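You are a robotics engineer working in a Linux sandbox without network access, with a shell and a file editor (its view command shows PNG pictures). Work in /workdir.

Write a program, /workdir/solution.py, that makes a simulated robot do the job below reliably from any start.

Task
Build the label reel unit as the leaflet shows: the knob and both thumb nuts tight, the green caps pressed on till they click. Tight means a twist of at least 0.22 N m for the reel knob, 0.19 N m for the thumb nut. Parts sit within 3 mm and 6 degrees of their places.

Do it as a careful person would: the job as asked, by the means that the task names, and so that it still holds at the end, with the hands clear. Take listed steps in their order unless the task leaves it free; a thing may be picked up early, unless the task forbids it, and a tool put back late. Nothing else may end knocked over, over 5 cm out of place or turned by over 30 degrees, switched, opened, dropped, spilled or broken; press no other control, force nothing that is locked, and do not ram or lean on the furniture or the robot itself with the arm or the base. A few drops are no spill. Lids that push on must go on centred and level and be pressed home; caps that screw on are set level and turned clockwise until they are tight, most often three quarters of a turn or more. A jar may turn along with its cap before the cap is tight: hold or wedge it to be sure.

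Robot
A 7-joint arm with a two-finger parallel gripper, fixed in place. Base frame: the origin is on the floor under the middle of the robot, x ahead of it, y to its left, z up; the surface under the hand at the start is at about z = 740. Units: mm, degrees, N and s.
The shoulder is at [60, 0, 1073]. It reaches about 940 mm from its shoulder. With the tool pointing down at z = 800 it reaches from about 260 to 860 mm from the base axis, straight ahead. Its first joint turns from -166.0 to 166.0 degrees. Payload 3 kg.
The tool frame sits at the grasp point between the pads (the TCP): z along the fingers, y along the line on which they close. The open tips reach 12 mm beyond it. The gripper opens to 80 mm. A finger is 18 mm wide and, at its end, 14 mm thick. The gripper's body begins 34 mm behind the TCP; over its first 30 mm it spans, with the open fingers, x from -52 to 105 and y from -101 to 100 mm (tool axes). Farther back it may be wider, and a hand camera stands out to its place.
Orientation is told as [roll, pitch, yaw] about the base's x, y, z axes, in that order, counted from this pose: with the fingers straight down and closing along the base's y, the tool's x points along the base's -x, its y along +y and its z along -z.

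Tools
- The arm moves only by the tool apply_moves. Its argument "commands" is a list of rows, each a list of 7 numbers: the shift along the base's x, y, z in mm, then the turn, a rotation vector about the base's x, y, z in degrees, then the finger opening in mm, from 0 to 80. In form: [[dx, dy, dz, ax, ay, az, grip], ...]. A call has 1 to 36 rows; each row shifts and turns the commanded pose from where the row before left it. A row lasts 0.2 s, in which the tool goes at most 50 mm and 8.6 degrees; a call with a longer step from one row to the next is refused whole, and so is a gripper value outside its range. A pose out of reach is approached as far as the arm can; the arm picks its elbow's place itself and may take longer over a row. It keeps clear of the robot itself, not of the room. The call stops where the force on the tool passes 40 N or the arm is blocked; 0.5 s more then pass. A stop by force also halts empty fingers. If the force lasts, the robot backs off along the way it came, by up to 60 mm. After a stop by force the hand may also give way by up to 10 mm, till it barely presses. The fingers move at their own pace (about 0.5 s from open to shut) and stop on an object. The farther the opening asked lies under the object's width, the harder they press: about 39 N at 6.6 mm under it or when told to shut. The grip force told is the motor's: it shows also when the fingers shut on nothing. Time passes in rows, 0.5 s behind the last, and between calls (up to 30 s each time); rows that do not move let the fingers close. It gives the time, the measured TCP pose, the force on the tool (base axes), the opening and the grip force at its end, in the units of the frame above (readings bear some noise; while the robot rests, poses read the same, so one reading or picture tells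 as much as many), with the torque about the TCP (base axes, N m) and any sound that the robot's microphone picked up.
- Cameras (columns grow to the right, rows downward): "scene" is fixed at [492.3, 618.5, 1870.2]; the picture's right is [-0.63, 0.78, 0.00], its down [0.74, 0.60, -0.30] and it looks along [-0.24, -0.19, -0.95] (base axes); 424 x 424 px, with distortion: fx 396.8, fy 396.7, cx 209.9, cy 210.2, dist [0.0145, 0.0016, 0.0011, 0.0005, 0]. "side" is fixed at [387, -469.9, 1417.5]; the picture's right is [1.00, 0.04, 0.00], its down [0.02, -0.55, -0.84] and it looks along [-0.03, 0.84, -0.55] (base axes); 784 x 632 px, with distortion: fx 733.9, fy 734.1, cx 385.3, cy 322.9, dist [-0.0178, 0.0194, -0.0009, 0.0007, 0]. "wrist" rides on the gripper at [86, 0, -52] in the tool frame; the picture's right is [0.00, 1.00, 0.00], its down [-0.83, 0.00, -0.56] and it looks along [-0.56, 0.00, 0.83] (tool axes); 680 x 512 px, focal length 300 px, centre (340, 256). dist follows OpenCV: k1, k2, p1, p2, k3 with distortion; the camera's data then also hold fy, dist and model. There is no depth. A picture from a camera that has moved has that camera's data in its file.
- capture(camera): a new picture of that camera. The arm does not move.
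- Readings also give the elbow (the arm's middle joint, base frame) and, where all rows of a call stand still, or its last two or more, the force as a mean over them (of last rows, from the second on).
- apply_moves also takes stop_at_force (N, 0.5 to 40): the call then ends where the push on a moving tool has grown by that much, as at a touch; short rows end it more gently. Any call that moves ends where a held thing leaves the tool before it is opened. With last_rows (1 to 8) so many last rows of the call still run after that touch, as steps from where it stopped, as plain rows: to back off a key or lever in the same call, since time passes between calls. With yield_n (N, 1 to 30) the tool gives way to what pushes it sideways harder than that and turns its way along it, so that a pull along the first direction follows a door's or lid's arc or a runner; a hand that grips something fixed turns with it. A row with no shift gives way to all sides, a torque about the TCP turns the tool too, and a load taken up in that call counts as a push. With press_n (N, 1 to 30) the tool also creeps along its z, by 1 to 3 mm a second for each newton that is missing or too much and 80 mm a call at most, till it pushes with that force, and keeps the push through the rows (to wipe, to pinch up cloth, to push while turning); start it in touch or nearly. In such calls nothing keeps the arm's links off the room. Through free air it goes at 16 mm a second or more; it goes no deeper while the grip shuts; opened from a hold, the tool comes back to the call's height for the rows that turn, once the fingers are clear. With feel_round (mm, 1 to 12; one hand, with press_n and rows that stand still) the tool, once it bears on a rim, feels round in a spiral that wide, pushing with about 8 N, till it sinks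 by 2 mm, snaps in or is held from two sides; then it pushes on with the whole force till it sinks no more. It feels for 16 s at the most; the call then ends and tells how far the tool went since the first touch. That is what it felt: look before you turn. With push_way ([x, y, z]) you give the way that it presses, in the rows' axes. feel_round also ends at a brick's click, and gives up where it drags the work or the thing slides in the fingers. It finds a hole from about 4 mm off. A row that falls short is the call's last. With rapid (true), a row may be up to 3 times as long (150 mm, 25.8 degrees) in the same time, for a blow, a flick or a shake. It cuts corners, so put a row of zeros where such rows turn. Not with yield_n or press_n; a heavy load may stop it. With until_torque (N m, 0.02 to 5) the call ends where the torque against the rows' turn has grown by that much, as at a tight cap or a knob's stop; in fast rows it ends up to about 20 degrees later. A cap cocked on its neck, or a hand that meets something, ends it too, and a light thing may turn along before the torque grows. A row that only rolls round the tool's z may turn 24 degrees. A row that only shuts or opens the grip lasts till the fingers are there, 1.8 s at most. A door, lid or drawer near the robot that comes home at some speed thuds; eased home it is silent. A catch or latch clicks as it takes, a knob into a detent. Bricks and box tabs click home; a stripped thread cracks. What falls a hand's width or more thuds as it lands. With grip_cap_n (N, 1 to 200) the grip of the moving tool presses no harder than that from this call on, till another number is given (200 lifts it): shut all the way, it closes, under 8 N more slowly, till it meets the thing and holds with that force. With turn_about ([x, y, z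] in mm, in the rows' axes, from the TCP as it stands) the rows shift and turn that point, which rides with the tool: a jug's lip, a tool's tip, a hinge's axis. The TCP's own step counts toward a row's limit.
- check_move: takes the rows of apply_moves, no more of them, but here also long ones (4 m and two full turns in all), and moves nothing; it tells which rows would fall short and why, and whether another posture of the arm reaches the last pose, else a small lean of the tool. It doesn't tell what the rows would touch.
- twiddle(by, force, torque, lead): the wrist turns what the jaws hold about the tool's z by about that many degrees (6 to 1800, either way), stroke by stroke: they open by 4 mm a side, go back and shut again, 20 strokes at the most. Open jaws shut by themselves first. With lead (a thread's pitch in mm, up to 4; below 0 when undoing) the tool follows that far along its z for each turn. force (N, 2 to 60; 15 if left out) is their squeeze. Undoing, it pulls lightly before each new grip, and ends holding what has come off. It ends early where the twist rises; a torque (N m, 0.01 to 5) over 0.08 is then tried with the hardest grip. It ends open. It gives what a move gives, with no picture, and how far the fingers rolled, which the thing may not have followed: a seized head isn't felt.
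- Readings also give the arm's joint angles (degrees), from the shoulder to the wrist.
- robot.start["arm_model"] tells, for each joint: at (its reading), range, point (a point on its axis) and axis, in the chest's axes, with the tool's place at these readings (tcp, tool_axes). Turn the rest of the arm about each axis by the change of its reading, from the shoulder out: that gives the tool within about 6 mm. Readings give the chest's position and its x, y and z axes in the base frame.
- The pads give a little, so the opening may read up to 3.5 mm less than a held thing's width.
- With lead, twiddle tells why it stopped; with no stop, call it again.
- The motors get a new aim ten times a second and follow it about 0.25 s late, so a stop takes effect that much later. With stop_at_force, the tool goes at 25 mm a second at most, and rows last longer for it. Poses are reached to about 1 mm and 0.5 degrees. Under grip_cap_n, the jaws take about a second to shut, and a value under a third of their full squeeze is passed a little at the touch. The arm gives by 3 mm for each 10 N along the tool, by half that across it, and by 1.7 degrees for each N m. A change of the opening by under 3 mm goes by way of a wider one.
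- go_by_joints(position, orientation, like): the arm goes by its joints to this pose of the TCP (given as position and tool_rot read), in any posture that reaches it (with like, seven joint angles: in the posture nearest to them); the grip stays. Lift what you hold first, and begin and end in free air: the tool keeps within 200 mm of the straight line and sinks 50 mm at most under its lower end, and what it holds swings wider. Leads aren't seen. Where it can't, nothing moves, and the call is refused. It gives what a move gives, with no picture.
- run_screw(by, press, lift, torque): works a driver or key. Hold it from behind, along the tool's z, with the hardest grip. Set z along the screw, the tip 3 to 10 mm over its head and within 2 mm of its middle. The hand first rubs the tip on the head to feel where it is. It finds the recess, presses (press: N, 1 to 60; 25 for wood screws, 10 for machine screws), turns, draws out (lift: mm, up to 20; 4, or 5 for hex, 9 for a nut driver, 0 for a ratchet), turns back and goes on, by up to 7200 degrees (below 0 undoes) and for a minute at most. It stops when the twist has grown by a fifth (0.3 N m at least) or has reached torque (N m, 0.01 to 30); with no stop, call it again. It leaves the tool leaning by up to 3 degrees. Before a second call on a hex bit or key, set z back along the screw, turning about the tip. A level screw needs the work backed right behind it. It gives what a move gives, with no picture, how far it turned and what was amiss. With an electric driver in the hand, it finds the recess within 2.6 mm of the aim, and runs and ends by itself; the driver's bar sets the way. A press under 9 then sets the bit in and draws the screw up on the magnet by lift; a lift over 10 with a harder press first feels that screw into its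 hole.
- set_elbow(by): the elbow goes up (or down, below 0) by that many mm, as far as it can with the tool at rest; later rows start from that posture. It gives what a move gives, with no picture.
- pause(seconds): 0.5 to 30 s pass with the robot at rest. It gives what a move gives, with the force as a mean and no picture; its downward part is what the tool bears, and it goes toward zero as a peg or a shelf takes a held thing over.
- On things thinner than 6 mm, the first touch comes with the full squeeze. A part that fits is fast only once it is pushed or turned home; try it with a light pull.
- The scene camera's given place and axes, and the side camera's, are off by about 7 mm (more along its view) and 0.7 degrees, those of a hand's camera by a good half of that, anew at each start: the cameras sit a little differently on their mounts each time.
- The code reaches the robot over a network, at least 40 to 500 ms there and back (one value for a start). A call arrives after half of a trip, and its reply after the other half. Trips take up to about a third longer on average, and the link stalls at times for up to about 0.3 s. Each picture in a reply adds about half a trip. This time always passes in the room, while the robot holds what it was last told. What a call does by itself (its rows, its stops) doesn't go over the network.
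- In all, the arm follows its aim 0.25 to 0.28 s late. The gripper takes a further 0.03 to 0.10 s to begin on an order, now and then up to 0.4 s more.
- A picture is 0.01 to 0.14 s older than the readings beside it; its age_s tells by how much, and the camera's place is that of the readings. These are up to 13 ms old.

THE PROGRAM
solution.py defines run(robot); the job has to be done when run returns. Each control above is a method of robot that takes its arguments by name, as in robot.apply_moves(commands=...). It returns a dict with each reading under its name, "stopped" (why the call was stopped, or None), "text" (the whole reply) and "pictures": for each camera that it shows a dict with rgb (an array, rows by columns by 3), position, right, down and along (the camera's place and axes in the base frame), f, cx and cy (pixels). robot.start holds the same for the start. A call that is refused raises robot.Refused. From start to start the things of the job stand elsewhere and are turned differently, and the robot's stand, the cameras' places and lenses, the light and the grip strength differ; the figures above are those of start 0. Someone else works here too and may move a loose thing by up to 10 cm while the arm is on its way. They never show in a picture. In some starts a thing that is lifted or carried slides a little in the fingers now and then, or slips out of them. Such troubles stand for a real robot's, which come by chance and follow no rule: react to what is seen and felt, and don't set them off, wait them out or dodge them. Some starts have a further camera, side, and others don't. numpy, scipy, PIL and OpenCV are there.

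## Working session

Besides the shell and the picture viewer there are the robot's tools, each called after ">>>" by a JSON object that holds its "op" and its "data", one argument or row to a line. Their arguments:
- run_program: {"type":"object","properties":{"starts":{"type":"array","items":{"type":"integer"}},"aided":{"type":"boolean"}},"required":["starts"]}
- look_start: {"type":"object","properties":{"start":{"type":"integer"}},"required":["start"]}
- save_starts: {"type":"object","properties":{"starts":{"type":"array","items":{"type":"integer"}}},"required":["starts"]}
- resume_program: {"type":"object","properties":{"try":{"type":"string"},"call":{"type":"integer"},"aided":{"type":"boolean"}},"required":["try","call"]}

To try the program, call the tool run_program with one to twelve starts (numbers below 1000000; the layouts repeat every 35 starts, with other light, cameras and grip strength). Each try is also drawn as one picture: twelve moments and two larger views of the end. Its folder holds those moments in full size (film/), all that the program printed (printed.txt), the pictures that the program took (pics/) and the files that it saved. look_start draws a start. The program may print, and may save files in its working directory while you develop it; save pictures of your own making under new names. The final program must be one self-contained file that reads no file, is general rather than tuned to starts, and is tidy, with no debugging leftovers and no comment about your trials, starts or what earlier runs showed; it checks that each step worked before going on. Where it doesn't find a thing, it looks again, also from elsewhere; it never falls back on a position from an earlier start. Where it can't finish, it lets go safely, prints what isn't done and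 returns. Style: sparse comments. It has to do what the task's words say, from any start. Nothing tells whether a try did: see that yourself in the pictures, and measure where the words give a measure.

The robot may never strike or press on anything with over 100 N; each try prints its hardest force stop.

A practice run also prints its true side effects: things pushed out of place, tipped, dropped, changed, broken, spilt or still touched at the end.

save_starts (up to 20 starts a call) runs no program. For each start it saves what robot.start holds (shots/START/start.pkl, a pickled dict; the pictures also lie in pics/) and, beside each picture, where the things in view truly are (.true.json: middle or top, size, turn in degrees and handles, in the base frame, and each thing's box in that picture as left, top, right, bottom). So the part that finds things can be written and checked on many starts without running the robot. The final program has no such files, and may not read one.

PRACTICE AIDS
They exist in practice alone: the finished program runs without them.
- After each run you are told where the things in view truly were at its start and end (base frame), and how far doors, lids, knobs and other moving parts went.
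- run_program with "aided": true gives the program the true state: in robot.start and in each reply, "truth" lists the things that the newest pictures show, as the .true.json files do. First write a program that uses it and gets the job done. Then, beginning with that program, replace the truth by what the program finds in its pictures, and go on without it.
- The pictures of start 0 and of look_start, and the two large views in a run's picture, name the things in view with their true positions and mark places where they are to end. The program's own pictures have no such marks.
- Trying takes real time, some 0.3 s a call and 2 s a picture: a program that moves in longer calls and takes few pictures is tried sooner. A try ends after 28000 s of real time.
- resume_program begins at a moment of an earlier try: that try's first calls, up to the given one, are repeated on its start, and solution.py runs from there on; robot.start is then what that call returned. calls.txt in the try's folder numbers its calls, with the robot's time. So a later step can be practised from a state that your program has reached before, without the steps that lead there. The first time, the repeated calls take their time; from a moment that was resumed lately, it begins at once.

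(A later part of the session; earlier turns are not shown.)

```bash
cd /workdir/dev; cat src/60_worker.py; cat x9.py; cat t_x.py; cat t_plan.py
```

```text
class Worker:
    """Finds, takes and carries parts without touching anything else."""
    SURVEY = ((-270, 130), (-270, -110), (50, -170), (330, -110), (330, 140), (30, 150))
    SQUEEZE = 30.0

    def __init__(self, robot):
        self.robot, self.arm = robot, Arm(robot)
        self.planner = Planner(self.arm)
        self.bench = self.part = self.held = self.taken_at = None

    def move(self, frames):
        stop = self.arm.follow(frames)
        if stop:
            raise Trouble(f"the arm was stopped on its way ({stop})")

    def outline(self):
        """Points of the hand and of what it holds, in the tool frame."""
        points = hand_points(round(self.arm.width if self.part else max(self.arm.width, self.arm.grip)))
        return np.concatenate([*points, self.held.outward(self.part.kind.skin)] if self.part else points)

    def travel(self, goal):
        for _ in range(3):
            self.move(self.route(goal))
            if self.arm.is_at(hand_frame(goal)):
                return
            log("  NOT THERE", self.arm.hand.origin - goal[:3], self.arm.reply["joint angles"])  #dev
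            self.arm.aim = self.arm.hand
        raise Trouble("the arm does not reach its goal")

    def route(self, goal):
        """Frames that lead up as far as needed, over, and straight down to goal. A load is kept low where it can be."""
        arm, start = self.arm, self.arm.pose
        path = arm.arc(start, goal)
        if self.bench is not None:
            relief, outline = self.bench.relief(self.part), self.outline()
            if self.part is None:
                relief.raise_to(self.bench.z + 60)
            for height in np.arange(min(start[2], goal[2]), 1200, 12):
                first, last = raised(start, max(start[2], height)), raised(goal, max(goal[2], height))
                path = [first] + arm.arc(first, last, 20 if self.part else 40)
                lowest = [pose[2] + 24 - relief.clearance(hand_frame(pose).outward(outline), 30) for pose in path]
                if all(pose[2] > z for pose, z in zip(path, lowest)):
                    break
            if self.part is not None:
                climb = 20.0 * np.arange(len(path))
                heights = np.maximum.accumulate((lowest - climb)[::-1])[::-1] + climb
                heights = np.maximum.accumulate(np.maximum(heights, start[2]))
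                path = [arm.drawn_in(raised(pose, z)) for pose, z in zip(path, heights)]
        frames = [hand_frame(pose) for pose in path]
        frames = arm.line(arm.aim, frames[0], 20 if self.part else 30) + frames + arm.line(frames[-1], hand_frame(goal), 25)
        return frames + frames[-1:]

    def look_at(self, target, distance=280, roll=0, pitch=25):
        pose = self.arm.viewpoint(target, distance, roll, pitch)
        if self.bench is not None:
            relief, outline = self.bench.relief(self.part), self.outline()
            while relief.clearance(hand_frame(pose).outward(outline), 30) < 20:
                distance += 20
                pose = self.arm.viewpoint(target, distance, roll, pitch)
        self.travel(pose)
        self.arm.raise_elbow()
        return self.arm.look()

    def find_plate(self):
        """Finds the plate, and sets the wrist camera right by views of it from all sides."""
        arm = self.arm
        views = [View(picture, arm.hand if name == "wrist" else None)
                 for name, picture in self.robot.start["pictures"].items()]
        guesses = sorted((match_plate(view, (200, 0), 750, 6.0, 6) for view in views), key=lambda guess: -guess[0])
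        places = [plate.origin for score, plate in guesses if score > 0.4]
        places += [np.array([*(arm.shoulder + 600 * turn("z", azimuth)[:, 0])[:2], BENCH_Z]) for azimuth in (60, 25, -10, 95)]
        for place in places:
            score, plate = match_plate(self.look_at(place, 420, 0, 30), place, 250, 4.0, 3)
            if score < 0.5:
                continue
            views = [self.look_at(plate.origin, 380, 0, 30)]
            _, plate = match_plate(views[0], plate.origin, 30, 2.5, 2)
            plate, _, share = fit_plate(views, plate, arm.mount, (5, 3))
            log("plate", score, share)  #dev
            if share < 0.3:
                continue
            for sight in ((270, -70, 12), (250, 0, 0), (260, 80, 30), (260, 170, 8)):
                views.append(self.look_at(plate.origin + 15 * UP, *sight))
            fits = []
            for shift in [np.zeros(3), *5 * circle(6)]:
                fits.append(fit_plate(views, Frame(plate.origin + shift, plate.axes), arm.mount, (12, 8, 8, 5, 3, 2)))
                if fits[-1][2] > 0.72:
                    break
            plate, mount, share = fit_plate(views, *max(fits, key=lambda fit: fit[2])[:2], (2, 1.5))
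            self.travel(arm.viewpoint(plate.origin, 380, 90, 20))
            log("plate", plate.origin, plate.yaw, "mount", mount, share)  #dev
            if share > 0.55:
                arm.mount = mount
                return plate, views
        raise Trouble("the base plate was not found")

    def scan(self, plate, again=0):
        """Views of the whole bench; each further scan looks from other places."""
        shift = 50 * min(again, 1) * turn("z", 100 * again)[:, 0]
        return [self.look_at(plate.outward(np.add([x, y, -PLATE_HEIGHT], shift)), 400 if y > 145 else 350, 0, 25)
                for x, y in self.SURVEY]

    def survey(self):
        plate, views = self.find_plate()
        views += self.scan(plate)
        bench = self.bench = Bench(plate, views)
        wanted = [kind for kind in KINDS for _ in range(kind.count)]
        for again in range(3):
            if again:
                views = self.classified(self.scan(plate, again)) + views[:5]
            for kind in list(wanted):
                frame = bench.find(kind, views)
                if frame is not None:
                    bench.parts.append(Part(kind, frame))
                    wanted.remove(kind)
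            if not wanted:
                return bench.add_clutter()
        for kind in wanted:
            bench.parts.append(Part(kind, Frame(plate.origin - 100 * UP, plate.axes)))
            bench.parts[-1].missing = True

    def classified(self, views):
        for view in views:
            view.classify(self.bench.colour)
        return views

    def examine(self, part):
        """Looks at the part from three sides to see how it lies; gives the views."""
        sights = ((220, -75, -5), (220, 110, 0), (230, 0, 20))
        views = self.classified([self.look_at(part.middle, *sight) for sight in sights])
        sure, frame = self.bench.identify(part, views)
        found = sure < 0.8 and self.bench.find(part.kind, views, (part.middle, 100), part, 0.4)
        if found:
            part.frame = found
            sure, frame = max((sure, frame), self.bench.identify(part, views), key=lambda entry: entry[0])
        log("  examined", sure, frame.outward(part.kind.middle), "axis", frame.axes[:, 2] * 10, told(self.arm, part.kind, frame))  #dev
        if part.convinced(sure, 0.7):
            part.frame = frame
        part.doubtful = part.missing
        return views

    def recover(self, part):
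        """Looks for a missing part: round its last place first, then all over the bench."""
        views, place, bench = [], part.middle, self.bench
        for again in range(4):
            if again < 2:
                sights = (((380, 0, 25), (300, 70, 10)), ((300, -70, 10), (300, 150, 15)))[again]
                views += self.classified([self.look_at(place, *sight) for sight in sights])
            else:
                views += self.classified(self.scan(bench.plate, again))
            frame = bench.find(part.kind, views, (place, 2000), part, 0.4)
            if frame is not None:
                part.frame = frame
                views += self.examine(part)
                if not part.missing:
                    return
        raise Trouble(f"the {part.kind.name} is nowhere to be seen")

    def sight(self, part):
        """A fresh view of the part and of its neighbours."""
        for _ in range(4):
            if part.missing:
                self.recover(part)
            view, = self.examine(part)[-1:] if part.doubtful else self.classified([self.look_at(part.middle)])
            self.bench.follow(view)
            if not part.missing and not part.doubtful:
                return view
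        raise Trouble(f"the {part.kind.name} could not be made out")

    def close_look(self, part, pose, view, relief):
        """Measures the part's place from above the grasp; tells whether it is still there."""
        arm, bench, kind = self.arm, self.bench, part.kind
        outline = part.frame.outward(kind.corners)
        for lift in (40, 70, 110):
            if relief.hides(outline + UP, hand_frame(pose).outward(LENS) + lift * UP).mean() < 0.4:
                break
        self.travel(raised(pose, pose[2] + lift))
        close, = self.classified([arm.look()])
        before = part.frame
        bench.follow(close)
        if part.missing or np.linalg.norm(part.frame.origin - before.origin) > 8:
            return False
        _, seen = colour_match(kind, part.frame, [close], np.zeros((1, 3)), 2.0, relief)
        sure, frame = bench.settle(kind, part.frame, [close] if seen[0] > 0.6 else [view], relief)
        log("  near", sure, seen[0], frame.origin - before.origin, frame.origin[2] - bench.z)  #dev
        part.frame = frame
        return part.convinced(sure, 0.62)

    def take(self, part, grasp, view):
        """Grips the part and lifts it; tells whether that worked."""
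        arm, kind, planned, pose = self.arm, part.kind, part.frame, grasp.pose
        log("  plan", grasp.cost, self.bench.plate.inward(pose[:3]), "pitch", pose[4], "roll", arm.roll(pose), grasp.opening)  #dev
        arm.grip = grasp.opening
        if not self.close_look(part, pose, view, self.bench.relief(part)):
            return False
        relief, spin = self.bench.relief(part), bearing(part.frame.axes @ planned.axes[0])
        place = part.middle + turn("z", spin) @ (pose[:3] - planned.outward(kind.middle))
        pose = hand_pose(place, pose[3] + spin, *pose[4:])
        part.failed_grasps.append(pose)
        if not self.planner.room(relief, raised(pose, pose[2] + 1), grasp.opening):
            return False
        above, close = (hand_frame(raised(pose, pose[2] + lift)) for lift in (32, 5))
        self.move(arm.line(arm.aim, above, 10))
        stop = arm.follow(arm.line(above, close, 4) + arm.line(close, hand_frame(pose), 1.5), stop_at_force=7)
        if arm.hand.origin[2] < pose[2] + (2.5 if stop else 5):
            if stop:
                arm.shift(1.5 * UP)
            arm.squeeze(self.SQUEEZE)
            width = kind.width(arm.hand.axes[:, 1] @ part.frame.axes)
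            log("  grip", arm.width, "of", width, arm.reply["finger_force"], "at", arm.hand.origin - pose[:3], "j", np.round(arm.reply["joint angles"]).astype(int).tolist().__repr__())  #dev
            if -4.5 < arm.width - width < 1.5:
                self.part, self.held, arm.held_width = part, in_hand(part, arm.hand), arm.width
                part.failed_grasps, part.doubts, self.taken_at = [], 0, pose.copy()
                self.lift(relief)
                return True
            arm.set_grip(grasp.opening)
        state(self, "  MISSED")  #dev
        arm.shift(40 * UP)
        part.doubtful = True
        return False

    def lift(self, relief):
        """Lifts the part, sliding it out first if its rim lies under the plate."""
        arm, skin = self.arm, self.arm.hand.carry(self.held).outward(self.part.kind.skin) + 2 * UP
        plate = self.bench.plate

        def covered(points):
            return (np.abs(plate.inward(points)[:, :2]) < np.add(PLATE_HALF, 4)).all(1).any()

        if self.part.kind is FLANGE and covered(skin) and skin[:, 2].min() < plate.origin[2] - 8:
            outline = arm.hand.outward(self.outline()) + 2 * UP
            ways = [(length, way) for length in range(6, 60, 4) for way in circle(24) if not covered(skin + length * way)]
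            fouls = [sum((points[:, 2] < relief.under(points, 2)).sum()
                         for points in (outline + share * length * way for share in (0.5, 1.0))) + length / 10
                     for length, way in ways]
            length, way = ways[int(np.argmin(fouls))]
            log("  slide out", length, way, min(fouls))  #dev
            self.move(arm.line(arm.aim, Frame(arm.aim.origin + 2 * UP, arm.aim.axes), 2))
            arm.shift(length * way, 4, stop_at_force=8)
        self.move(arm.line(arm.aim, Frame(arm.aim.origin + 25 * UP, arm.aim.axes), 8))

    def check_hold(self):
        """Measures how the part sits in the fingers now."""
        arm, kind = self.arm, self.part.kind
        view, = self.classified([arm.look()])
        keep_hold(kind, self.held)  #dev
        self.held = seen_hold(kind, self.held, view)

    def let_go(self, gap=7.0):
        """Opens the fingers and lifts them clear; a canted hand first nudges the part past its balance."""
        arm, closing = self.arm, self.arm.aim.axes[:, 1]
        self.part.frame = arm.hand.carry(self.held)
        self.part = self.held = arm.held_width = None
        if abs(closing[2]) > 0.3:
            downhill = unit(closing * [-1, -1, 0] * closing[2])
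            arm.set_grip(arm.width + 4.5)
            arm.shift(10 * downhill + 2 * UP, 1.5)
            arm.shift(12 * (downhill + UP), 3)
        else:
            arm.set_grip(arm.width + 2 * gap)
        arm.shift(30 * UP, 10)

    def lose(self):
        """Notes that the held part has fallen from the hand."""
        part, arm = self.part, self.arm
        log("  SLIPPED", self.bench.plate.inward(arm.hand.origin), "from", self.bench.plate.inward(part.middle))  #dev
        place = (arm.hand.origin + part.middle) / 2
        part.frame, part.missing = level_frame(*place[:2], self.bench.z, 0), True
        self.part = self.held = arm.held_width = None
        arm.grip = min(arm.width + 30, 80)
        arm.shift(30 * UP)
        arm.rest(2.0)

    def bottom(self):
        return self.arm.hand.outward(self.held.origin)

    def centre(self, point):
        """Brings the middle of the part's underside to point."""
        for tolerance in (0.5, 0.8, 1.2):
            self.arm.ease_to(Frame(self.arm.aim.origin + point - self.bottom(), self.arm.aim.axes))
            log("  centred", point - self.bottom())  #dev
            if np.linalg.norm((point - self.bottom())[:2]) < tolerance:
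                break

    def lower(self, z, stride=2.0, force=7.0):
        """Lowers the part till its underside is at z or it meets something."""
        return self.arm.shift((z - self.bottom()[2]) * UP, stride, stop_at_force=force)

    def set_down(self, suits, away_from=None):
        """Puts the held part on a free spot, turning it toward upright as far as the hand can."""
        arm, part = self.arm, self.part
        pose, frame = self.planner.parking(self.bench, part, self.held, suits, away_from) or (self.taken_at, part.frame)
        log("  set down", self.bench.plate.inward(pose[:3]), "pitch", pose[4], "roll", arm.roll(pose), "lean", angle_between(hand_frame(pose).axes @ self.held.axes[:, 2], UP))  #dev
        self.travel(raised(pose, pose[2] + 25))
        self.check_hold()
        pose[2] = max(pose[2], arm.hand.origin[2] + self.bench.z - arm.hand.carry(self.held).outward(part.kind.corners)[:, 2].min())
        if not arm.shift((pose[2] + 6 - arm.hand.origin[2]) * UP, 3, stop_at_force=7):
            arm.shift((pose[2] - 2 - arm.hand.origin[2]) * UP, 1.2, stop_at_force=5)
        part.doubtful = not part.upright or angle_between(arm.hand.axes @ self.held.axes[:, 2], UP) > 5
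        log("  landed", arm.hand.origin - pose[:3], bool(arm.reply["stopped"]), np.round(arm.reply["joint angles"]).astype(int).tolist().__repr__())  #dev
        self.let_go()
        part.frame = frame

    def push(self, part, pose, way, length):
        arm, length = self.arm, min(length, 120)
        log("  push", self.bench.plate.inward(pose[:3]), way, length, pose[4])  #dev
        arm.grip = 0.0
        self.travel(raised(pose, pose[2] + 30))
        if not arm.shift((pose[2] - arm.hand.origin[2]) * UP, 3, stop_at_force=7):
            arm.shift(length * way, 4, stop_at_force=10)
            gone = (arm.hand.origin - pose[:3]) @ way
            part.frame = Frame(part.frame.origin + max(gone - 6, 0) * way, part.frame.axes)
            arm.shift(-4 * way)
        arm.shift(40 * UP)
        part.doubtful = True

    def make_room(self, part, suits):
        """Moves a neighbour that is in the hand's way, or else pushes the part out."""
        bench, planner = self.bench, self.planner
        for other in sorted(bench.parts, key=lambda other: np.linalg.norm(other.middle - part.middle))[1:5]:
            if not other.fitted and planner.plan(part, suits, bench.relief(part, other)).pose is not None:
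                view = self.sight(other)
                grasp = planner.plan(other, is_level, bench.relief(other))
                if grasp.pose is not None:
                    log("  neighbour", other.kind.name)  #dev
                    if self.take(other, grasp, view):
                        self.set_down(is_level, part.middle)
                    return
        shove = planner.shove(bench, part, suits)
        if shove is None:
            raise Trouble(f"the hand cannot get at the {part.kind.name}")
        self.push(part, *shove)

    def fetch(self, part, suits):
        """Takes the part in a way that suits, if need be after standing it up or putting it somewhere else."""
        for _ in range(10):
            view = self.sight(part)
            grasp = self.planner.plan(part, suits, self.bench.relief(part))
            if grasp.pose is None:
                self.make_room(part, suits)
            elif self.take(part, grasp, view):
                if suits(self.held):
                    return
                self.set_down(suits)
        raise Trouble(f"the {part.kind.name} could not be taken")

    def back_off(self):
        """Lifts the hand clear and puts down what it holds."""
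        arm = self.arm
        try:
            arm.aim = Frame(arm.hand.origin, hand_axes(*arm.pose[3:]))
            if self.part is None:
                arm.set_grip(max(arm.grip, arm.width + 10))
            arm.shift(50 * UP, 10)
            if self.part is not None:
                self.set_down(is_level)
        except Slipped:
            self.lose()
def bar_truth(w,part):
    w.look_at(part.middle,380); t=[t for t in w.arm.truth if t['name'].endswith('bar')]
    log('  BAR',repr([(np.round(w.bench.plate.inward(x['centre'])).tolist(),x.get('tilt')) for x in t])); return t[0] if t else None
def on_edge(w,part,drop):
    arm=w.arm; b=w.bench
    w.fetch(part,is_level); rel=b.relief(part)
    spots=b.plate.outward(ground_grid((-260,-110),(445,60),15.,-PLATE_HEIGHT).reshape(-1,3)); spots=spots[abs(arm.radius(spots)-560)<130]
    spot=spots[np.argmin(sum((rel.under(spots,m)>b.z+1)*1.+(rel.under(spots,m)>b.z+30) for m in range(30,120,10)))]
    pose=hand_pose(spot+125*UP,arm.azimuth(spot),0); w.travel(pose)
    w.move(arm.line(arm.aim,Frame(arm.aim.origin,arm.aim.axes@turn('x',drop)),10)); arm.shift(-22*UP,4,stop_at_force=6)
    w.part=w.held=arm.held_width=None; arm.set_grip(arm.width+16); back=-arm.aim.axes[:,2]*[1,1,0]
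    arm.read(w.robot.apply_moves(commands=[[*map(float,70*back),0,0,0,arm.grip]],rapid=True),adopt=True)
    arm.shift(70*UP); w.move(arm.line(arm.aim,Frame(arm.aim.origin,hand_axes(pose[3],0)),10))
    part.frame=level_frame(*spot,0)
def run(robot):
    w=Builder(Counted(robot)); rng=np.random.default_rng(int(np.asarray(robot.start['pictures']['wrist']['rgb']).sum()))
    try:
        w.survey(); snapshot(w); part=w.choose(STEPS[12]); edge=False
        while w.arm.reply['t']<430:
          try:
            if edge: log('== tip'); w.fetch(part,any_hold); w.set_down(is_level)
            else: drop=rng.choice([80,90,100]); log('== edge',drop); on_edge(w,part,drop)
            t=bar_truth(w,part); edge=abs(t.get('tilt',0)-90)<20; part.doubtful=edge or abs(wrap(t.get('tilt',0),180))>3
            part.frame=BAR.about(np.array(t['centre']),turn('z',t['yaw']))
          except Slipped: w.lose()
    except Exception: log(traceback.format_exc())
exec(open('/workdir/dev/t_plan.py').read().split("if __name__")[0])
w,b=mk('024_start43',415); part=w.choose(STEPS[12])
part.frame=BAR.about(np.array([471.0,218.0,751]),turn('z',-19)@turn('x',90))
su=w.suits(STEPS[12],part); t=time.time(); g=w.planner.plan(part,su,b.relief(part)); print(g,time.time()-t)
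held=in_hand(part,hand_frame(g.pose)); print(landing(BAR,held)); w.arm.width=14; w.arm.aim=w.arm.hand=hand_frame(g.pose)
p,f=w.planner.parking(b,part,held,su); print(b.plate.inward(p[:3]),p,w.arm.roll(p),time.time()-t)
w.part=part; w.held=held; w.arm.aim=w.arm.hand=hand_frame(raised(g.pose,g.pose[2]+25)); w.arm.reply['joint angles'][6]=-w.arm.roll(g.pose)
print(np.array([b.plate.inward(f.origin) for f in w.route(pose_for(Frame([0,0,15],FINGERS_DOWN),w.point(STEPS[12],120),b.plate.yaw))]).round().tolist())
exec(open('/workdir/dev/dbg.py').read())
import pickle
def mk(name,call):
    r=Run(name); b=r.at(call)
    class R: start=pickle.load(open(f"/workdir/shots/{int(name.split('start')[1])%35}/start.pkl",'rb'))
    w=Builder(R); w.bench=b; _ARM[0]=None; return w,b
if __name__=='__main__':
  for c in (37,352):
   w,b=mk('015_start4',c); seat=STEPS[12]; part=w.choose(seat); t=time.time()
   print(w.planner.plan(part,w.suits(seat,part),b.relief(part)),time.time()-t)
   print(b.plate.inward(part.middle)); s=w.planner.shove(b,part,w.suits(seat,part)); print(s and (b.plate.inward(s[0][:3]),s[0][3]-b.plate.yaw,s[0][4],s[1]@b.plate.axes,s[2]),time.time()-t)
  w,b=mk('015_start1',37)
  for seat in STEPS:
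    part=w.choose(seat); t=time.time(); kind=seat.kind; su=w.suits(seat,part); g=w.planner.plan(part,su,b.relief(part)); out=f'{kind.name:16} {g.cost:.1f} {time.time()-t:.1f}s'
    for lean,h in ((90,'x'),(90,'y'),(180,'x'),(38,'x')):
        if h=='y' and kind is not SENSOR or lean==38 and kind not in (KNOB,NUT) or lean==180 and kind.two_way or kind is FLANGE: continue
        p=Part(kind,kind.resting(b.plate.outward([-20,-170,-20]),turn('z',30)@turn(h,lean))); t=time.time(); rel=b.relief(*b.parts)
        g=w.planner.plan(p,su,rel)
        if g.pose is None: out+=f' | {lean} none'; continue
        held=in_hand(p,hand_frame(g.pose)); c,pi,hh=landing(kind,held); ax=hand_axes(0,pi)
        out+=f' | {lean}{h} c{g.cost:.0f} p{g.pose[4]:.0f}>{pi:.0f} lean{angle_between(ax@held.axes[:,2],UP):.0f} drop{hh+(held.outward(kind.corners)@ax[2]).min():.1f} {time.time()-t:.1f}s'
    print(out); part.fitted=True; part.frame=w.frame(seat,seat.height)
```

```bash
cd /workdir/dev; cat src/70_build.py
```

```text
class Seat:
    """A part's place on the plate. The part meets its shaft at height entry and may be let go at height release."""

    def __init__(self, kind, place, height, entry, release=None, yaw=0.0):
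        self.kind, self.place, self.height, self.entry, self.yaw = kind, place, height, entry, yaw
        self.release = height if release is None else release


STEPS = (
    Seat(COLLAR, SPINDLE, 0.0, SPINDLE_TOP, 78.0),
    Seat(FLANGE, SPINDLE, 14.0, SPINDLE_TOP, 74.0),
    Seat(ROLL, SPINDLE, 18.0, SPINDLE_TOP, 30.0),
    Seat(FLANGE, SPINDLE, 78.0, SPINDLE_TOP),
    Seat(KNOB, SPINDLE, 107.5, SPINDLE_TOP),
    Seat(PRESSURE, PRESSURE_SHAFT, 2.5, SHAFT_TOP, 6.0),
    Seat(DRIVE, DRIVE_SHAFT, 2.5, SHAFT_TOP, 6.0),
    Seat(SENSOR, np.mean(PINS, axis=0), 0.0, PIN_TOP, yaw=90.0),
    *(Seat(GUIDE, place, 2.5, SHAFT_TOP, 6.0) for place in GUIDE_SHAFTS),
    *(Seat(CAP, place, 67.5, SHAFT_TOP) for place in GUIDE_SHAFTS),
    Seat(BAR, np.mean(POSTS, axis=0), POST_TOP, STUD_TOP),
    *(Seat(NUT, place, 88.0, STUD_TOP) for place in POSTS),
)
# The threaded parts: their pitch, their height when home, and the twists in N m that they need and are given.
Thread = collections.namedtuple("Thread", "lead home needed given")
THREADS = {KNOB: Thread(1.25, 99.5, 0.22, 0.33), NUT: Thread(1.0, 82.0, 0.19, 0.29)}


class Builder(Worker):
    """Puts the parts in their places."""

    def point(self, seat, height):
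        return self.bench.plate.outward([*seat.place, height])

    def frame(self, seat, height):
        return self.bench.plate.carry(level_frame(*seat.place, height, seat.yaw))

    def height(self):
        return self.bottom()[2] - self.bench.plate.origin[2]

    def approach(self, seat, held, relief):
        """The best yaw for putting the held part in its place, and how low the hand can take it; None if there is none."""
        kind, plate, room, options = seat.kind, self.bench.plate, self.planner.room, []
        opening = kind.width([0, 1, 0]) + 10
        for change in np.arange(-180, 180, 15) if kind.round else (0, 180):
            yaw = plate.yaw + seat.yaw + change
            pose = pose_for(held, self.point(seat, seat.release), yaw)
            if self.arm.reaches(pose) and self.arm.reaches(raised(pose, pose[2] + seat.entry - seat.release + 10)):
                margin = room(relief, pose, opening)
                if margin >= 4:
                    options.append((abs(wrap(yaw - plate.yaw - 90)) / 30 - min(margin, 8), yaw))
        if not options:
            return None
        yaw, lowest = min(options)[1], seat.release
        while lowest > seat.height and room(relief, pose_for(held, self.point(seat, lowest - 2), yaw), opening) >= 4:
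            lowest -= 2
        return yaw, max(lowest, seat.height)

    def suits(self, seat, part):
        """Makes the test of whether a hold will do for this seat."""
        relief, verdicts = self.bench.relief(part), {}

        def test(held):
            pitch = pose_for(held, np.zeros(3), 0.0)[4]
            if held.axes[1, 1] < 0.9 or abs(pitch) > 36 or seat.kind in (KNOB, NUT, CAP) and not is_level(held):
                return False
            key = (round(pitch / 2), *np.round(held.origin / 2))
            if key not in verdicts:
                verdicts[key] = self.approach(seat, held, relief) is not None
            return verdicts[key]

        return test

    def insert(self, seat):
        """Lowers the held part on to its shaft, feeling for the way where it catches."""
        arm, base, held = self.arm, self.bench.plate.origin[2], None
        for _ in range(2):
            if self.held is not held:
                held = self.held
                way = self.approach(seat, held, self.bench.relief(self.part))
                if way is None or not self.suits(seat, self.part)(held):
                    raise Trouble(f"the {seat.kind.name} has shifted in the fingers")
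                self.travel(pose_for(held, self.point(seat, seat.entry + 24), way[0]))
                self.check_hold()
        self.centre(self.point(seat, seat.entry + 6))
        lowest = way[1]
        lands = lowest <= seat.height
        for attempt in range(5):
            stop = self.lower(base + lowest - 3 * lands, 2.0 if self.height() > seat.entry - 25 else 3.0, 8.0)
            log("  down", self.bench.plate.inward(self.bottom()), "want", lowest, bool(stop))  #dev
            if not stop or self.height() < lowest + 2.5:
                return
            if attempt == 0 or not lands and attempt < 3:
                arm.press(7, 6, yield_n=1.5)
            else:
                arm.press(8, feel_round=4)
            log("  pressed", self.bench.plate.inward(self.bottom()))  #dev
            if self.height() < lowest + 2.5 or attempt > 0 and self.height() < seat.entry - 30:
                return
        arm.shift((seat.entry + 15 - self.height()) * UP, 3)
        raise Trouble(f"the {seat.kind.name} does not go on")

    def height_seen(self, seat):
        """The height at which a picture shows the part on its shaft; None if it is not to be seen from any side."""
        kind, heights = seat.kind, np.arange(seat.height - 9 * (seat.kind in THREADS) - 3, seat.entry, 1.0)
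        for roll in (None, 0, 90, -80, 170):
            views = self.classified([self.arm.look() if roll is None
                                     else self.look_at(self.point(seat, seat.height + kind.height / 2), 220, roll, 0)])
            scores, _ = colour_match(kind, self.frame(seat, 0), views, heights[:, None] * UP, 1.5)
            fits = [fit_edges(kind, self.frame(seat, start), views, np.diag([0.1, 0.1, 2.0, 0, 0, 0])[:3], (3, 2, 1.5))
                    for start in (heights[scores.argmax()], seat.height)]
            frame, share = max(fits, key=lambda fit: fit[1])
            height = self.bench.plate.inward(frame.origin)[2]
            colour = np.interp(height, heights, scores)
            log("  seat", seat.height, "seen", height, "share", share, "colour", colour)  #dev
            if colour > 0.08 and share + colour > 0.85:
                return height
        return None

    def reach_round(self, seat, part, height, roll=None):
        """Brings the open fingers round the part that sits on its shaft at this height."""
        arm, kind = self.arm, seat.kind
        held = Frame(kind.hold * UP, FINGERS_DOWN)
        if roll is None:
            way = self.approach(seat, held, self.bench.relief(part))
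            if way is None:
                raise Trouble(f"the hand cannot get at the {kind.name}")
            pose = pose_for(held, self.point(seat, height if kind is CAP else max(height, way[1])), way[0])
        else:
            pose = pose_for(held, self.point(seat, height), arm.azimuth(self.point(seat, 0)) + roll)
        part.frame, arm.grip = self.frame(seat, height), min(kind.width([0, 1, 0]) + 14, 80)
        self.travel(raised(pose, pose[2] + 25))
        arm.shift(-25 * UP, 4, stop_at_force=7)
        for _ in range(2):
            if np.linalg.norm(pose[:3] - arm.hand.origin) > 0.9:
                arm.ease_to(Frame(arm.aim.origin + np.clip(pose[:3] - arm.hand.origin, -3, 3), arm.aim.axes))
        return held

    def clicked(self):
        return self.arm.sounds.rfind("snap") > self.arm.sounds.rfind("pop")

    def press_home(self, seat):
        """Presses the held part down; a cap, till it clicks."""
        if seat.kind is not CAP:
            self.arm.press(8, feel_round=3)
        for force in (10, 14, 18, 22) if seat.kind is CAP else ():
            if not self.clicked():
                self.arm.press(force)
        log("  home", self.clicked(), self.height())  #dev

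    def wring(self, thread):
        """Turns the part on, a little at a time, measuring its twist; tells whether it is tight."""
        arm, felt, means = self.arm, [], [0.0]
        start, opening = arm.aim, arm.grip
        arm.squeeze()
        while len(felt) < 34 and max(means) < thread.given:
            arm.spin(2.0)
            felt.append(arm.reply["moment"][2])
            means.append(sum(felt[-3:]) / 3)
        log("  wring", max(means), " ".join(f"{100 * t:.0f}" for t in felt), "|", arm.reply["finger_force"], arm.width, arm.force, arm.reply["joint angles"][6])  #dev
        arm.set_grip(opening)
        if not 0.15 < max(means) < thread.given or np.argmax(means) > len(means) - 7:
            return max(means) >= thread.given
        # A weak grip slides round the knurl; quick turns then take the part further than slow ones.
        for _ in range(5):
            self.move([start])
            arm.squeeze()
            arm.spin(23.0, 3)
            arm.set_grip(opening)
        log("  quick turns")  #dev
        return max(means) > thread.needed

    def tighten(self, seat, part, height):
        """Screws the part down from where it sits on its thread, and proves its twist."""
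        arm, thread = self.arm, THREADS[seat.kind]
        for attempt in range(6):
            self.reach_round(seat, part, height, 0)
            arm.set_grip(arm.grip, grip_cap_n=200)
            turns = 360 * (height - thread.home) / thread.lead + 720
            while turns > 90:
                reply = arm.twiddle(min(turns, 1440), thread.lead)
                state(self, "  twiddle")  #dev
                turns = 0 if reply["stopped"] else turns - max(reply["fingers rolled"], 360)
            arm.shift(30 * UP, 10)
            height = self.height_seen(seat)
            if height is None:
                raise Trouble(f"the {seat.kind.name} is not on its thread")
            if height < thread.home + 1.5:
                arm.raise_elbow()
                self.reach_round(seat, part, thread.home, 50 + 10 * attempt)
                tight = self.wring(thread)
                arm.shift(30 * UP, 10)
                if tight:
                    return thread.home
        raise Trouble(f"the {seat.kind.name} does not get tight")

    def finish(self, seat, part, height):
        """Takes the part home from this height on its shaft; gives the height at which it ends."""
        if seat.kind in THREADS:
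            return self.tighten(seat, part, height)
        for _ in range(3):
            if height is not None and height < seat.height + 3 and (seat.kind is not CAP or self.clicked()):
                return seat.height
            if height is None:
                break
            held = self.reach_round(seat, part, height)
            self.arm.squeeze()
            self.part, self.held = part, held
            self.press_home(seat)
            self.let_go(5)
            height = self.height_seen(seat)
        raise Trouble(f"the {seat.kind.name} does not go home")

    def cornered(self):
        """The parts that the growing unit would put out of the hand's reach, with their seats."""
        bench, plan = self.bench, self.planner.plan
        future, found = bench.relief(*bench.parts), []
        for seat, following in zip(STEPS, STEPS[1:] + STEPS[:1]):
            for part in bench.parts if following.kind is not seat.kind else ():
                if part.kind is seat.kind and part.upright and not part.missing and seat is not STEPS[0]:
                    later = plan(part, any_hold, future).cost
                    if later > 11 and (later == np.inf or plan(part, any_hold, bench.fixed).cost < later - 6):
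                        found.append((plan(part, any_hold, bench.relief(part)).cost, part, seat))
            future.add_part(seat.kind, self.frame(seat, seat.height))
        return [entry[1:] for entry in sorted(found, key=lambda entry: entry[0])]

    def clear_the_way(self):
        """Puts cornered parts aside while the plate is still bare."""
        self.bench.unit = [(seat.kind, self.frame(seat, seat.height)) for seat in STEPS]
        for part, seat in self.cornered():
            log("== aside", part.kind.name, self.bench.plate.inward(part.middle))  #dev
            for _ in range(4):
                try:
                    self.fetch(part, any_hold)
                    self.set_down(self.suits(seat, part))
                    break
                except Slipped:
                    self.lose()
                except Trouble:
                    log(traceback.format_exc())  #dev
                    self.back_off()
                    break

    def choose(self, seat):
        """The loose part for this seat that is easiest to take."""
        parts = [part for part in self.bench.parts if part.kind is seat.kind and not part.fitted]
        parts = [part for part in parts if not part.missing] or parts[:1]
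        return min(parts, key=lambda part: len(parts) > 1
                   and self.planner.plan(part, self.suits(seat, part), self.bench.relief(part)).cost)

    def place(self, seat, part):
        """One go at putting the part on its shaft; tells whether it was let go there."""
        try:
            self.fetch(part, self.suits(seat, part))
            self.arm.sounds = ""
            self.insert(seat)
            if seat.kind is CAP:
                self.press_home(seat)
            self.let_go(5)
            return True
        except Slipped:
            over_seat = np.linalg.norm((self.bottom() - self.point(seat, 0))[:2]) < 20
            self.lose()
            return over_seat

    def fit(self, seat):
        log("==", seat.kind.name)  #dev
        part, troubles = self.choose(seat), 0
        for _ in range(12):
            try:
                if self.place(seat, part):
                    height = self.height_seen(seat)
                    part.missing = height is None
                    if height is not None:
                        break
            except Trouble as trouble:
                log("  TROUBLE", trouble)  #dev
                troubles += 1
                if troubles > 2:
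                    raise
                self.back_off()
                part.doubtful = True
        else:
            raise Trouble(f"the {seat.kind.name} does not stay on")
        part.frame, part.fitted = self.frame(seat, self.finish(seat, part, height)), True
        snapshot(self)  #dev


def run(robot):
    robot = Counted(robot)  #dev
    builder, done = Builder(robot), 0
    try:
        builder.survey()
        snapshot(builder)  #dev
        builder.clear_the_way()
        for seat in STEPS:
            builder.fit(seat)
            done += 1
        builder.arm.shift(60 * UP)
        log("ALL DONE")  #dev
    except (Trouble, robot.Refused) as trouble:
        log(traceback.format_exc())  #dev
        print(f"Stopped: {trouble}. Not done: " + ", ".join(seat.kind.name for seat in STEPS[done:]))
        with contextlib.suppress(Trouble, robot.Refused):
            builder.back_off()
```

```bash
cd /workdir/dev; cat src/40_parts.py | sed -n 1,150p; cat src/30_arm.py
```

```text
class Prism:
    """A convex outline drawn out from height low to high, with its rims bevelled."""

    def __init__(self, outline, low, high, bevel=0.5):
        self.outline, self.low, self.high = np.array(outline, float), low, high
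        self.bevels = np.broadcast_to(bevel, 2)
        self.sides = np.roll(self.outline, -1, axis=0) - self.outline
        self.normals = unit(np.cross(self.sides, UP))

    def corners(self):
        return np.concatenate([self.outline + self.low * UP, self.outline + self.high * UP])

    def skin(self):
        steps = np.linspace(0, 1, int(np.linalg.norm(self.sides, axis=1).max() / 10) + 1, endpoint=False)
        rim = (self.outline + steps[:, None, None] * self.sides).reshape(-1, 3)
        return np.concatenate([rim + self.low * UP, rim + self.high * UP, 0.5 * rim + self.low * UP])

    def hides(self, points, eye):
        """Whether the prism lies between the points and the eye."""
        normals = np.concatenate([self.normals, [UP, -UP]])
        limits = np.concatenate([(self.normals * self.outline).sum(1), [self.high, -self.low]]) + 0.2
        rate = (eye - points) @ normals.T
        crossing = (limits - points @ normals.T) / np.where(np.abs(rate) < 1e-9, 1e-9, rate)
        return np.where(rate < 0, crossing, 0).max(1) < np.where(rate >= 0, crossing, 1).min(1)

    def silhouette(self, eye, spacing):
        """Points, tangents and outward ways along the outline that the eye sees."""
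        facing = ((eye - self.outline) * self.normals).sum(1) > 0
        starts, spans, ways = [], [], []
        for height, way, bevel in zip((self.low, self.high), (-UP, UP), self.bevels):
            rim = facing != ((eye[2] - height) * way[2] > 0)
            outward = self.normals[rim] + way
            starts.append(self.outline[rim] + height * UP - outward * bevel / 2)
            spans.append(self.sides[rim])
            ways.append(outward)
        upright = facing != np.roll(facing, 1)
        starts.append(self.outline[upright] + (self.low + self.bevels[0]) * UP)
        spans.append(np.tile((self.high - self.low - self.bevels.sum()) * UP, (upright.sum(), 1)))
        ways.append((self.normals + np.roll(self.normals, 1, axis=0))[upright])
        starts, spans, ways = map(np.concatenate, (starts, spans, ways))
        counts = np.maximum(np.linalg.norm(spans, axis=1) // spacing, 1).astype(int)
        index = np.repeat(np.arange(len(counts)), counts)
        share = (np.arange(len(index)) - np.repeat(np.cumsum(counts) - counts, counts) + 0.5) / counts[index]
        return starts[index] + share[:, None] * spans[index], unit(spans[index]), unit(ways[index])


def cylinder(radius, low, high, bevel=0.5, middle=(0, 0)):
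    return Prism(1.003 * radius * circle(32) + [*middle, 0], low, high, bevel)


def block(length, width, low, high, middle=(0, 0)):
    return Prism(np.array([(1, 1, 0), (-1, 1, 0), (-1, -1, 0), (1, -1, 0)]) * [length / 2, width / 2, 0] + [*middle, 0],
                 low, high, 0.2)


class Kind:
    """A sort of part, with its frame in the middle of its underside.

    Its last solid is gripped, at height hold. Holes (x, radius) lie in its top; marks (point, normal, radius)
    are dark openings that tell its top from its bottom. A two-way part is the same either way up.
    """

    def __init__(self, name, count, colour, solids, hold, holes=(), marks=(), two_way=False):
        self.name, self.count, self.colour, self.solids = name, count, colour, solids
        self.hold, self.holes, self.marks, self.two_way = hold, holes, marks, two_way
        self.corners = np.concatenate([solid.corners() for solid in solids])
        self.height = self.corners[:, 2].max()
        self.radius = np.linalg.norm(self.corners[:, :2], axis=1).max()
        self.middle = self.height / 2 * UP
        self.round = len(solids[0].outline) > 4
        self.skin = np.concatenate([solid.skin() for solid in solids])

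    def face(self, ways):
        """The direction nearest to each way in which the part lies flat against a plane."""
        if self.round:
            return unit(ways * np.where(np.abs(ways[..., 2:]) < 0.707, [1, 1, 0], [0, 0, 1]))
        return np.sign(ways) * (np.arange(3) == np.argmax(np.abs(ways), axis=-1)[..., None])

    def squared(self, axes, way):
        """The axes, turned so that the part lies flat against a plane with the normal way."""
        return swing(axes @ self.face(way @ axes), way) @ axes

    def width(self, across):
        face = self.face(np.array(across, float))
        return np.where(face[..., 2] != 0, self.height, np.ptp(face @ self.solids[-1].corners().T, axis=-1))[()]

    def about(self, middle, axes):
        return Frame(middle - axes @ self.middle, axes)

    def resting(self, place, axes):
        """The frame of the part lying with these axes on the point place."""
        return self.about(place - ((self.corners - self.middle) @ axes[2]).min() * UP, axes)

    def attitudes(self, leans):
        """The part's axes for these leans, in all directions."""
        found = []
        for lean, hinge in itertools.product(leans, "x" if self.round else "xy"):
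            period = 180 if lean % 90 == 0 and len(self.solids) == 1 else 360
            steps = int(np.ceil(np.radians(period) * max(self.radius, self.height / 2) / 6))
            steps = 1 if self.round and lean % 180 == 0 else steps
            if lean or hinge == "x":
                found += [turn("z", k * period / steps) @ turn(hinge, lean) for k in range(steps)]
        return found

    def edges(self, eye, spacing, outer_only):
        """Points, tangents and outward ways of the part's outline, or also of the edges within it."""
        pieces = []
        for solid in self.solids:
            points, tangents, ways = solid.silhouette(eye, spacing)
            keep = np.ones(len(points), bool)
            for other in self.solids:
                if other is not solid:
                    keep &= ~other.hides(points, eye)
                    if outer_only:
                        keep &= ~other.hides(points, 2 * points - eye)
            pieces.append((points[keep], tangents[keep], ways[keep]))
        if not outer_only and eye[2] > self.height + 10:
            for x, radius in self.holes:
                ways = circle(16)
                pieces.append((radius * ways + [x, 0, self.height], np.cross(UP, ways), ways))
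        return [np.concatenate(piece) for piece in zip(*pieces)]

    def probes(self, eye, depth):
        """Points that the eye sees just inside the part's outline, just outside it, and well inside it."""
        points, tangents, ways = self.edges(eye, max(self.radius, self.height / 2) / 8, True)
        across = unit(np.cross(tangents, eye - points))
        across *= np.sign((across * ways).sum(1, keepdims=True))
        return points - depth * across, points + depth * across, 0.6 * points + 0.4 * self.middle


COLLAR = Kind("spacer collar", 1, "orange", [cylinder(13, 0, 14)], 15.0, [(0, 7.2)], two_way=True)
FLANGE = Kind("reel flange", 2, "grey", [cylinder(48, 0, 4, 0.8), cylinder(15, 4, 22, 1.3)], 19.5, [(0, 7.3)])
ROLL = Kind("label roll", 1, "cream", [cylinder(29.6, 0, 60)], 58.0, [(0, 16.7)], two_way=True)
KNOB = Kind("reel knob", 1, "black", [cylinder(10, 0, 7.5), cylinder(17.9, 7.5, 21, 1.2)], 18.0, [(0, 4.6)])
SENSOR = Kind("label sensor", 1, "yellow", [block(18, 40, 0, 46)], 42.0,
              marks=[((9 * side, 0, 33), (side, 0, 0), 5) for side in (-1, 1)]
              + [((0, 11 * side, 0), (0, 0, -1), 3.5) for side in (-1, 1)])
DRIVE = Kind("drive roller", 1, "blue", [cylinder(12.9, 0, 64, 0.3)], 58.0, [(0, 5.0)], two_way=True)
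PRESSURE = Kind("pressure roller", 1, "red", [cylinder(10.9, 0, 64, 0.3)], 58.0, [(0, 5.0)], two_way=True)
GUIDE = Kind("guide roller", 2, "grey", [cylinder(9, 0, 64, 0.3)], 58.0, [(0, 5.2)], two_way=True)
CAP = Kind("shaft cap", 2, "green", [cylinder(8, 0, 16.3, (0.4, 2.0))], 15.5, marks=[((0, 0, 0), (0, 0, -1), 4)])
BAR = Kind("bearing bar", 1, "grey", [block(124, 22, 0, 14)], 15.0,
           [(-48.5, 4.5), (-12.75, 5.5), (12.75, 5.5), (48.5, 4.5)], two_way=True)
NUT = Kind("thumb nut", 2, "yellow", [cylinder(7, 0, 4.7), cylinder(13.2, 4.7, 17, 0.8)], 15.5, [(0, 4.2)])
KINDS = (FLANGE, BAR, ROLL, SENSOR, DRIVE, PRESSURE, GUIDE, KNOB, COLLAR, NUT, CAP)


class Part:
    """A part on the bench; it is doubtful when it may be lying in any way, and missing when its place is not known."""

class Arm:
    """Moves the hand by poses and keeps track of what it was last told."""
    ROLL_RANGE = (-95.0, 197.0)
    UPPER_ARM, FOREARM = 326.6, 392.8

    def __init__(self, robot):
        self.robot = robot
        start = robot.start
        self.shoulder = np.add(start["chest position"], start["arm_model"]["point"][0])
        self.mount = np.zeros(6)
        self.grip, self.sounds, self.held_width = 80.0, "", None
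        self.read(start, adopt=True)
        _ARM[0] = self  #dev

    def read(self, reply, adopt=False):
        self.reply = reply
        if _ARM[0] and (reply.get("stopped") and "as was asked" not in reply["stopped"] or reply.get("heard")):  #dev
            log("    [", (reply["stopped"] or "")[8:90], reply.get("heard", ""), reply.get("stops so far", ""), "]")  #dev
        self.hand = Frame(reply["position"], turn("xyz", reply["tool_rot"]) @ FINGERS_DOWN)
        self.width = reply["width"]
        self.sounds += " " + str(reply.get("heard", ""))
        self.force = np.array(reply.get("mean force", reply["force"]))
        if adopt or "commanded pose is now" in reply["text"]:
            self.aim = self.hand
        return reply

    def check_grip(self):
        if self.held_width and (self.width < self.held_width - 5 or "left the tool" in (self.reply["stopped"] or "")):
            self.held_width = None
            raise Slipped("it slipped out of the fingers")

    @property
    def pose(self):
        return hand_pose(self.aim.origin, *Rotation.from_matrix(self.aim.axes @ FINGERS_DOWN).as_euler("ZYX", degrees=True))

    def azimuth(self, point):
        return bearing((point[..., :2] - self.shoulder[:2]).T)

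    def radius(self, point):
        return np.linalg.norm(point[..., :2] - self.shoulder[:2], axis=-1)

    def roll(self, pose):
        """How far the hand is turned from having the camera on the robot's side, within the last joint's range."""
        middle = np.mean(self.ROLL_RANGE) - self.posture(pose)[2]
        return wrap(pose[..., 3] - self.azimuth(pose) - middle) + middle

    def wrist(self, pose):
        """The wrist joint's place, from the shoulder."""
        way = hand_axes(*pose.T[3:])[..., 2]
        outward = pose[..., :3] - 207 * way - self.shoulder
        return outward - 88 * unit(outward - (outward * way).sum(-1, keepdims=True) * way)

    def stretch(self, pose):
        """How far the wrist joint is beyond its greatest distance from the shoulder."""
        return np.linalg.norm(self.wrist(pose), axis=-1) - self.UPPER_ARM - self.FOREARM + 3.5

    def posture(self, pose):
        """The wrist's bend in the arm's plane and out of it, and what a clear bend adds to the last joint's turn."""
        wrist, axes = self.wrist(pose), hand_axes(*pose.T[3:])
        span, ahead, way = np.linalg.norm(wrist, axis=-1), unit(wrist * [1, 1, 0]), axes[..., 2]
        inner = np.arccos(np.minimum((span ** 2 + self.FOREARM ** 2 - self.UPPER_ARM ** 2) / (2 * span * self.FOREARM), 1))
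        slope = (np.arcsin(wrist[..., 2] / span) - inner - np.radians(12))[..., None]
        bend = 90 - angle_between(way, np.sin(slope) * ahead - np.cos(slope) * UP)
        aside = np.abs(90 - angle_between(way, np.cross(UP, ahead)))
        hinge = np.cross(np.cos(slope) * ahead + np.sin(slope) * UP, way)
        last = -bearing([(hinge * axes[..., 1]).sum(-1), (hinge * axes[..., 0]).sum(-1)])
        return bend, aside, wrap(last - pose[..., 3] + self.azimuth(pose)) * (bend > 10)

    def reaches(self, pose):
        """Whether the arm can take this pose, or each of these poses."""
        bend, aside, added = self.posture(pose)
        near = np.minimum(self.radius(pose), self.radius(pose[..., :3] - 207 * hand_axes(*pose.T[3:])[..., 2])) < 270
        turns = np.abs(self.roll(pose) + added - np.mean(self.ROLL_RANGE)) <= np.ptp(self.ROLL_RANGE) / 2 - aside / 2 * (bend <= 10)
        return (self.stretch(pose) <= 0) & ~near & turns & (bend > 0.7 * aside - 22)

    def drawn_in(self, pose, spare=0.0):
        pose = pose.copy()
        while self.stretch(pose) > -spare and self.radius(pose) > 400:
            pose[:2] -= 4 * unit(pose[:2] - self.shoulder[:2])
        return pose

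    def rows(self, frames):
        rows, last = [], self.aim
        for frame in frames:
            twist = Rotation.from_matrix(frame.axes @ last.axes.T).as_rotvec(degrees=True)
            rows.append([*map(float, frame.origin - last.origin), *map(float, twist), float(self.grip)])
            last = frame
        return rows

    def follow(self, frames, **options):
        """Runs one row for each frame; tells why it stopped, if it did."""
        frames = [step for last, frame in zip([self.aim] + frames, frames) for step in self.line(last, frame, 48, 8.4)]
        for first in range(0, len(frames), 36):
            batch, start = frames[first:first + 36], self.aim
            rows = self.rows(batch)
            self.aim = batch[-1]
            stop = self.read(self.robot.apply_moves(commands=rows, **options))["stopped"]
            if stop and "on the row's line" in stop:
                way = unit(batch[-1].origin - start.origin)
                self.aim = Frame(start.origin + ((self.hand.origin - start.origin) @ way) * way, start.axes)
            elif stop:
                self.aim = self.hand
            self.check_grip()
            if stop:
                return stop
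        return None

    @staticmethod
    def line(start, end, stride, sweep=5.0):
        twist = Rotation.from_matrix(end.axes @ start.axes.T).as_rotvec(degrees=True)
        count = int(max(np.linalg.norm(end.origin - start.origin) / stride, np.linalg.norm(twist) / sweep)) + 1
        return [Frame(start.origin + share * (end.origin - start.origin),
                      Rotation.from_rotvec(share * twist, degrees=True).as_matrix() @ start.axes)
                for share in np.arange(1, count + 1) / count]

    def shift(self, vector, stride=20.0, **options):
        return self.follow(self.line(self.aim, Frame(self.aim.origin + vector, self.aim.axes), stride), **options)

    def set_grip(self, opening, **options):
        self.grip = float(np.clip(opening, 0, 80))
        return self.follow([self.aim] * 3, **options)

    def squeeze(self, force=200.0):
        self.set_grip(0, grip_cap_n=force)
        self.rest()

    def spin(self, step, count=1):
        """Rolls the hand clockwise about its own axis."""
        row = [0.0, 0.0, 0.0, *map(float, step * self.aim.axes[:, 2]), self.grip]
        self.aim = Frame(self.aim.origin, self.aim.axes @ turn("z", step * count))
        self.read(self.robot.apply_moves(commands=[row] * count))

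    def twiddle(self, angle, lead):
        """Screws down what is between the fingers till it begins to resist."""
        reply = self.read(self.robot.twiddle(by=float(angle), force=15, torque=0.12, lead=lead), adopt=True)
        self.grip = self.width
        return reply

    def press(self, force, rows=8, **options):
        """Pushes straight down with this force."""
        rows = self.rows([self.aim] * rows)
        self.read(self.robot.apply_moves(commands=rows, press_n=force, push_way=[0, 0, -1], **options), adopt=True)
        self.check_grip()

    def is_at(self, frame):
        twist = Rotation.from_matrix(frame.axes @ self.hand.axes.T).magnitude()
        return np.linalg.norm(frame.origin - self.hand.origin) < 6 and twist < np.radians(2)

    def arc(self, start, end, stride=40.0):
        """Poses from start to end, swung round the shoulder so that the wrist stays in its range."""
        def polar(pose):
            return np.array([self.azimuth(pose), self.radius(pose), pose[2], self.roll(pose), *pose[4:]])

        first = polar(start)
        first[3] = wrap(first[3] + self.reply["joint angles"][6]) - self.reply["joint angles"][6]
        change = polar(end) - first
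        length = np.linalg.norm([np.radians(change[0]) * max(first[1], first[1] + change[1]), *change[1:3]])
        count = int(max(length / stride, np.linalg.norm([change[0] + change[3], *change[4:]]) / 7.0)) + 1
        poses = []
        for share in (np.arange(count) + 0.5) / count:
            azimuth, radius, z, roll, *lean = first + share * change
            place = self.shoulder[:2] + radius * turn("z", azimuth)[:2, 0]
            poses.append(self.drawn_in(hand_pose([*place, z], azimuth + roll, *lean)))
        return poses + [end]

    def rest(self, seconds=0.5):
        self.read(self.robot.pause(seconds=seconds))
        self.check_grip()

    def ease_to(self, frame):
        """Spirals in on a nearby frame, which keeps the joints from sticking short of it."""
        self.follow([Frame(frame.origin + size * turn("z", 90 * k)[:, 0], frame.axes)
                     for k, size in enumerate(np.linspace(2.2, 0, 12))])
        self.aim = Frame(self.hand.origin, frame.axes)

    def raise_elbow(self):
        if abs(self.reply["joint angles"][2]) > 35:
            self.read(self.robot.set_elbow(by=300))
            log("  elbow", self.reply["joint angles"], self.hand.origin - self.aim.origin)  #dev

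    def look(self):
        self.rest()
        if np.linalg.norm(self.hand.origin - self.aim.origin) > 1.8:
            self.aim = Frame(self.hand.origin, self.aim.axes)
        reply = self.robot.capture(camera="wrist")
        self.sounds += " " + str(reply.get("heard", ""))
        self.truth = reply.get("truth")  #dev
        view = View(reply["pictures"]["wrist"], self.hand, self.width)
        view.camera = view.corrected(self.mount)
        keep(view)  #dev
        return view

    def viewpoint(self, target, distance, roll, pitch):
        """The pose that shows target in the middle of the wrist picture, or as nearly as the arm can."""
        def aimed(lean):
            yaw = self.azimuth(target) + roll
            pose = hand_pose(target - hand_axes(yaw, lean) @ (LENS + distance * LENS_AXIS), yaw, lean)
            pose[3] += np.clip(self.roll(pose), *np.add(self.ROLL_RANGE, (5, -15))) - self.roll(pose)
            return pose

        for lean in sorted(np.arange(-15, 41, 5.0), key=lambda lean: abs(lean - pitch)):
            pose = aimed(pitch if abs(lean - pitch) < 2.6 else lean)
            if self.reaches(pose) and self.stretch(pose) < -15 and self.radius(pose) > 340:
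                return pose
        pose = aimed(pitch)
        pose[:2] += unit(pose[:2] - self.shoulder[:2]) * max(0.0, 340 - self.radius(pose))
        return self.drawn_in(pose, 15)
```

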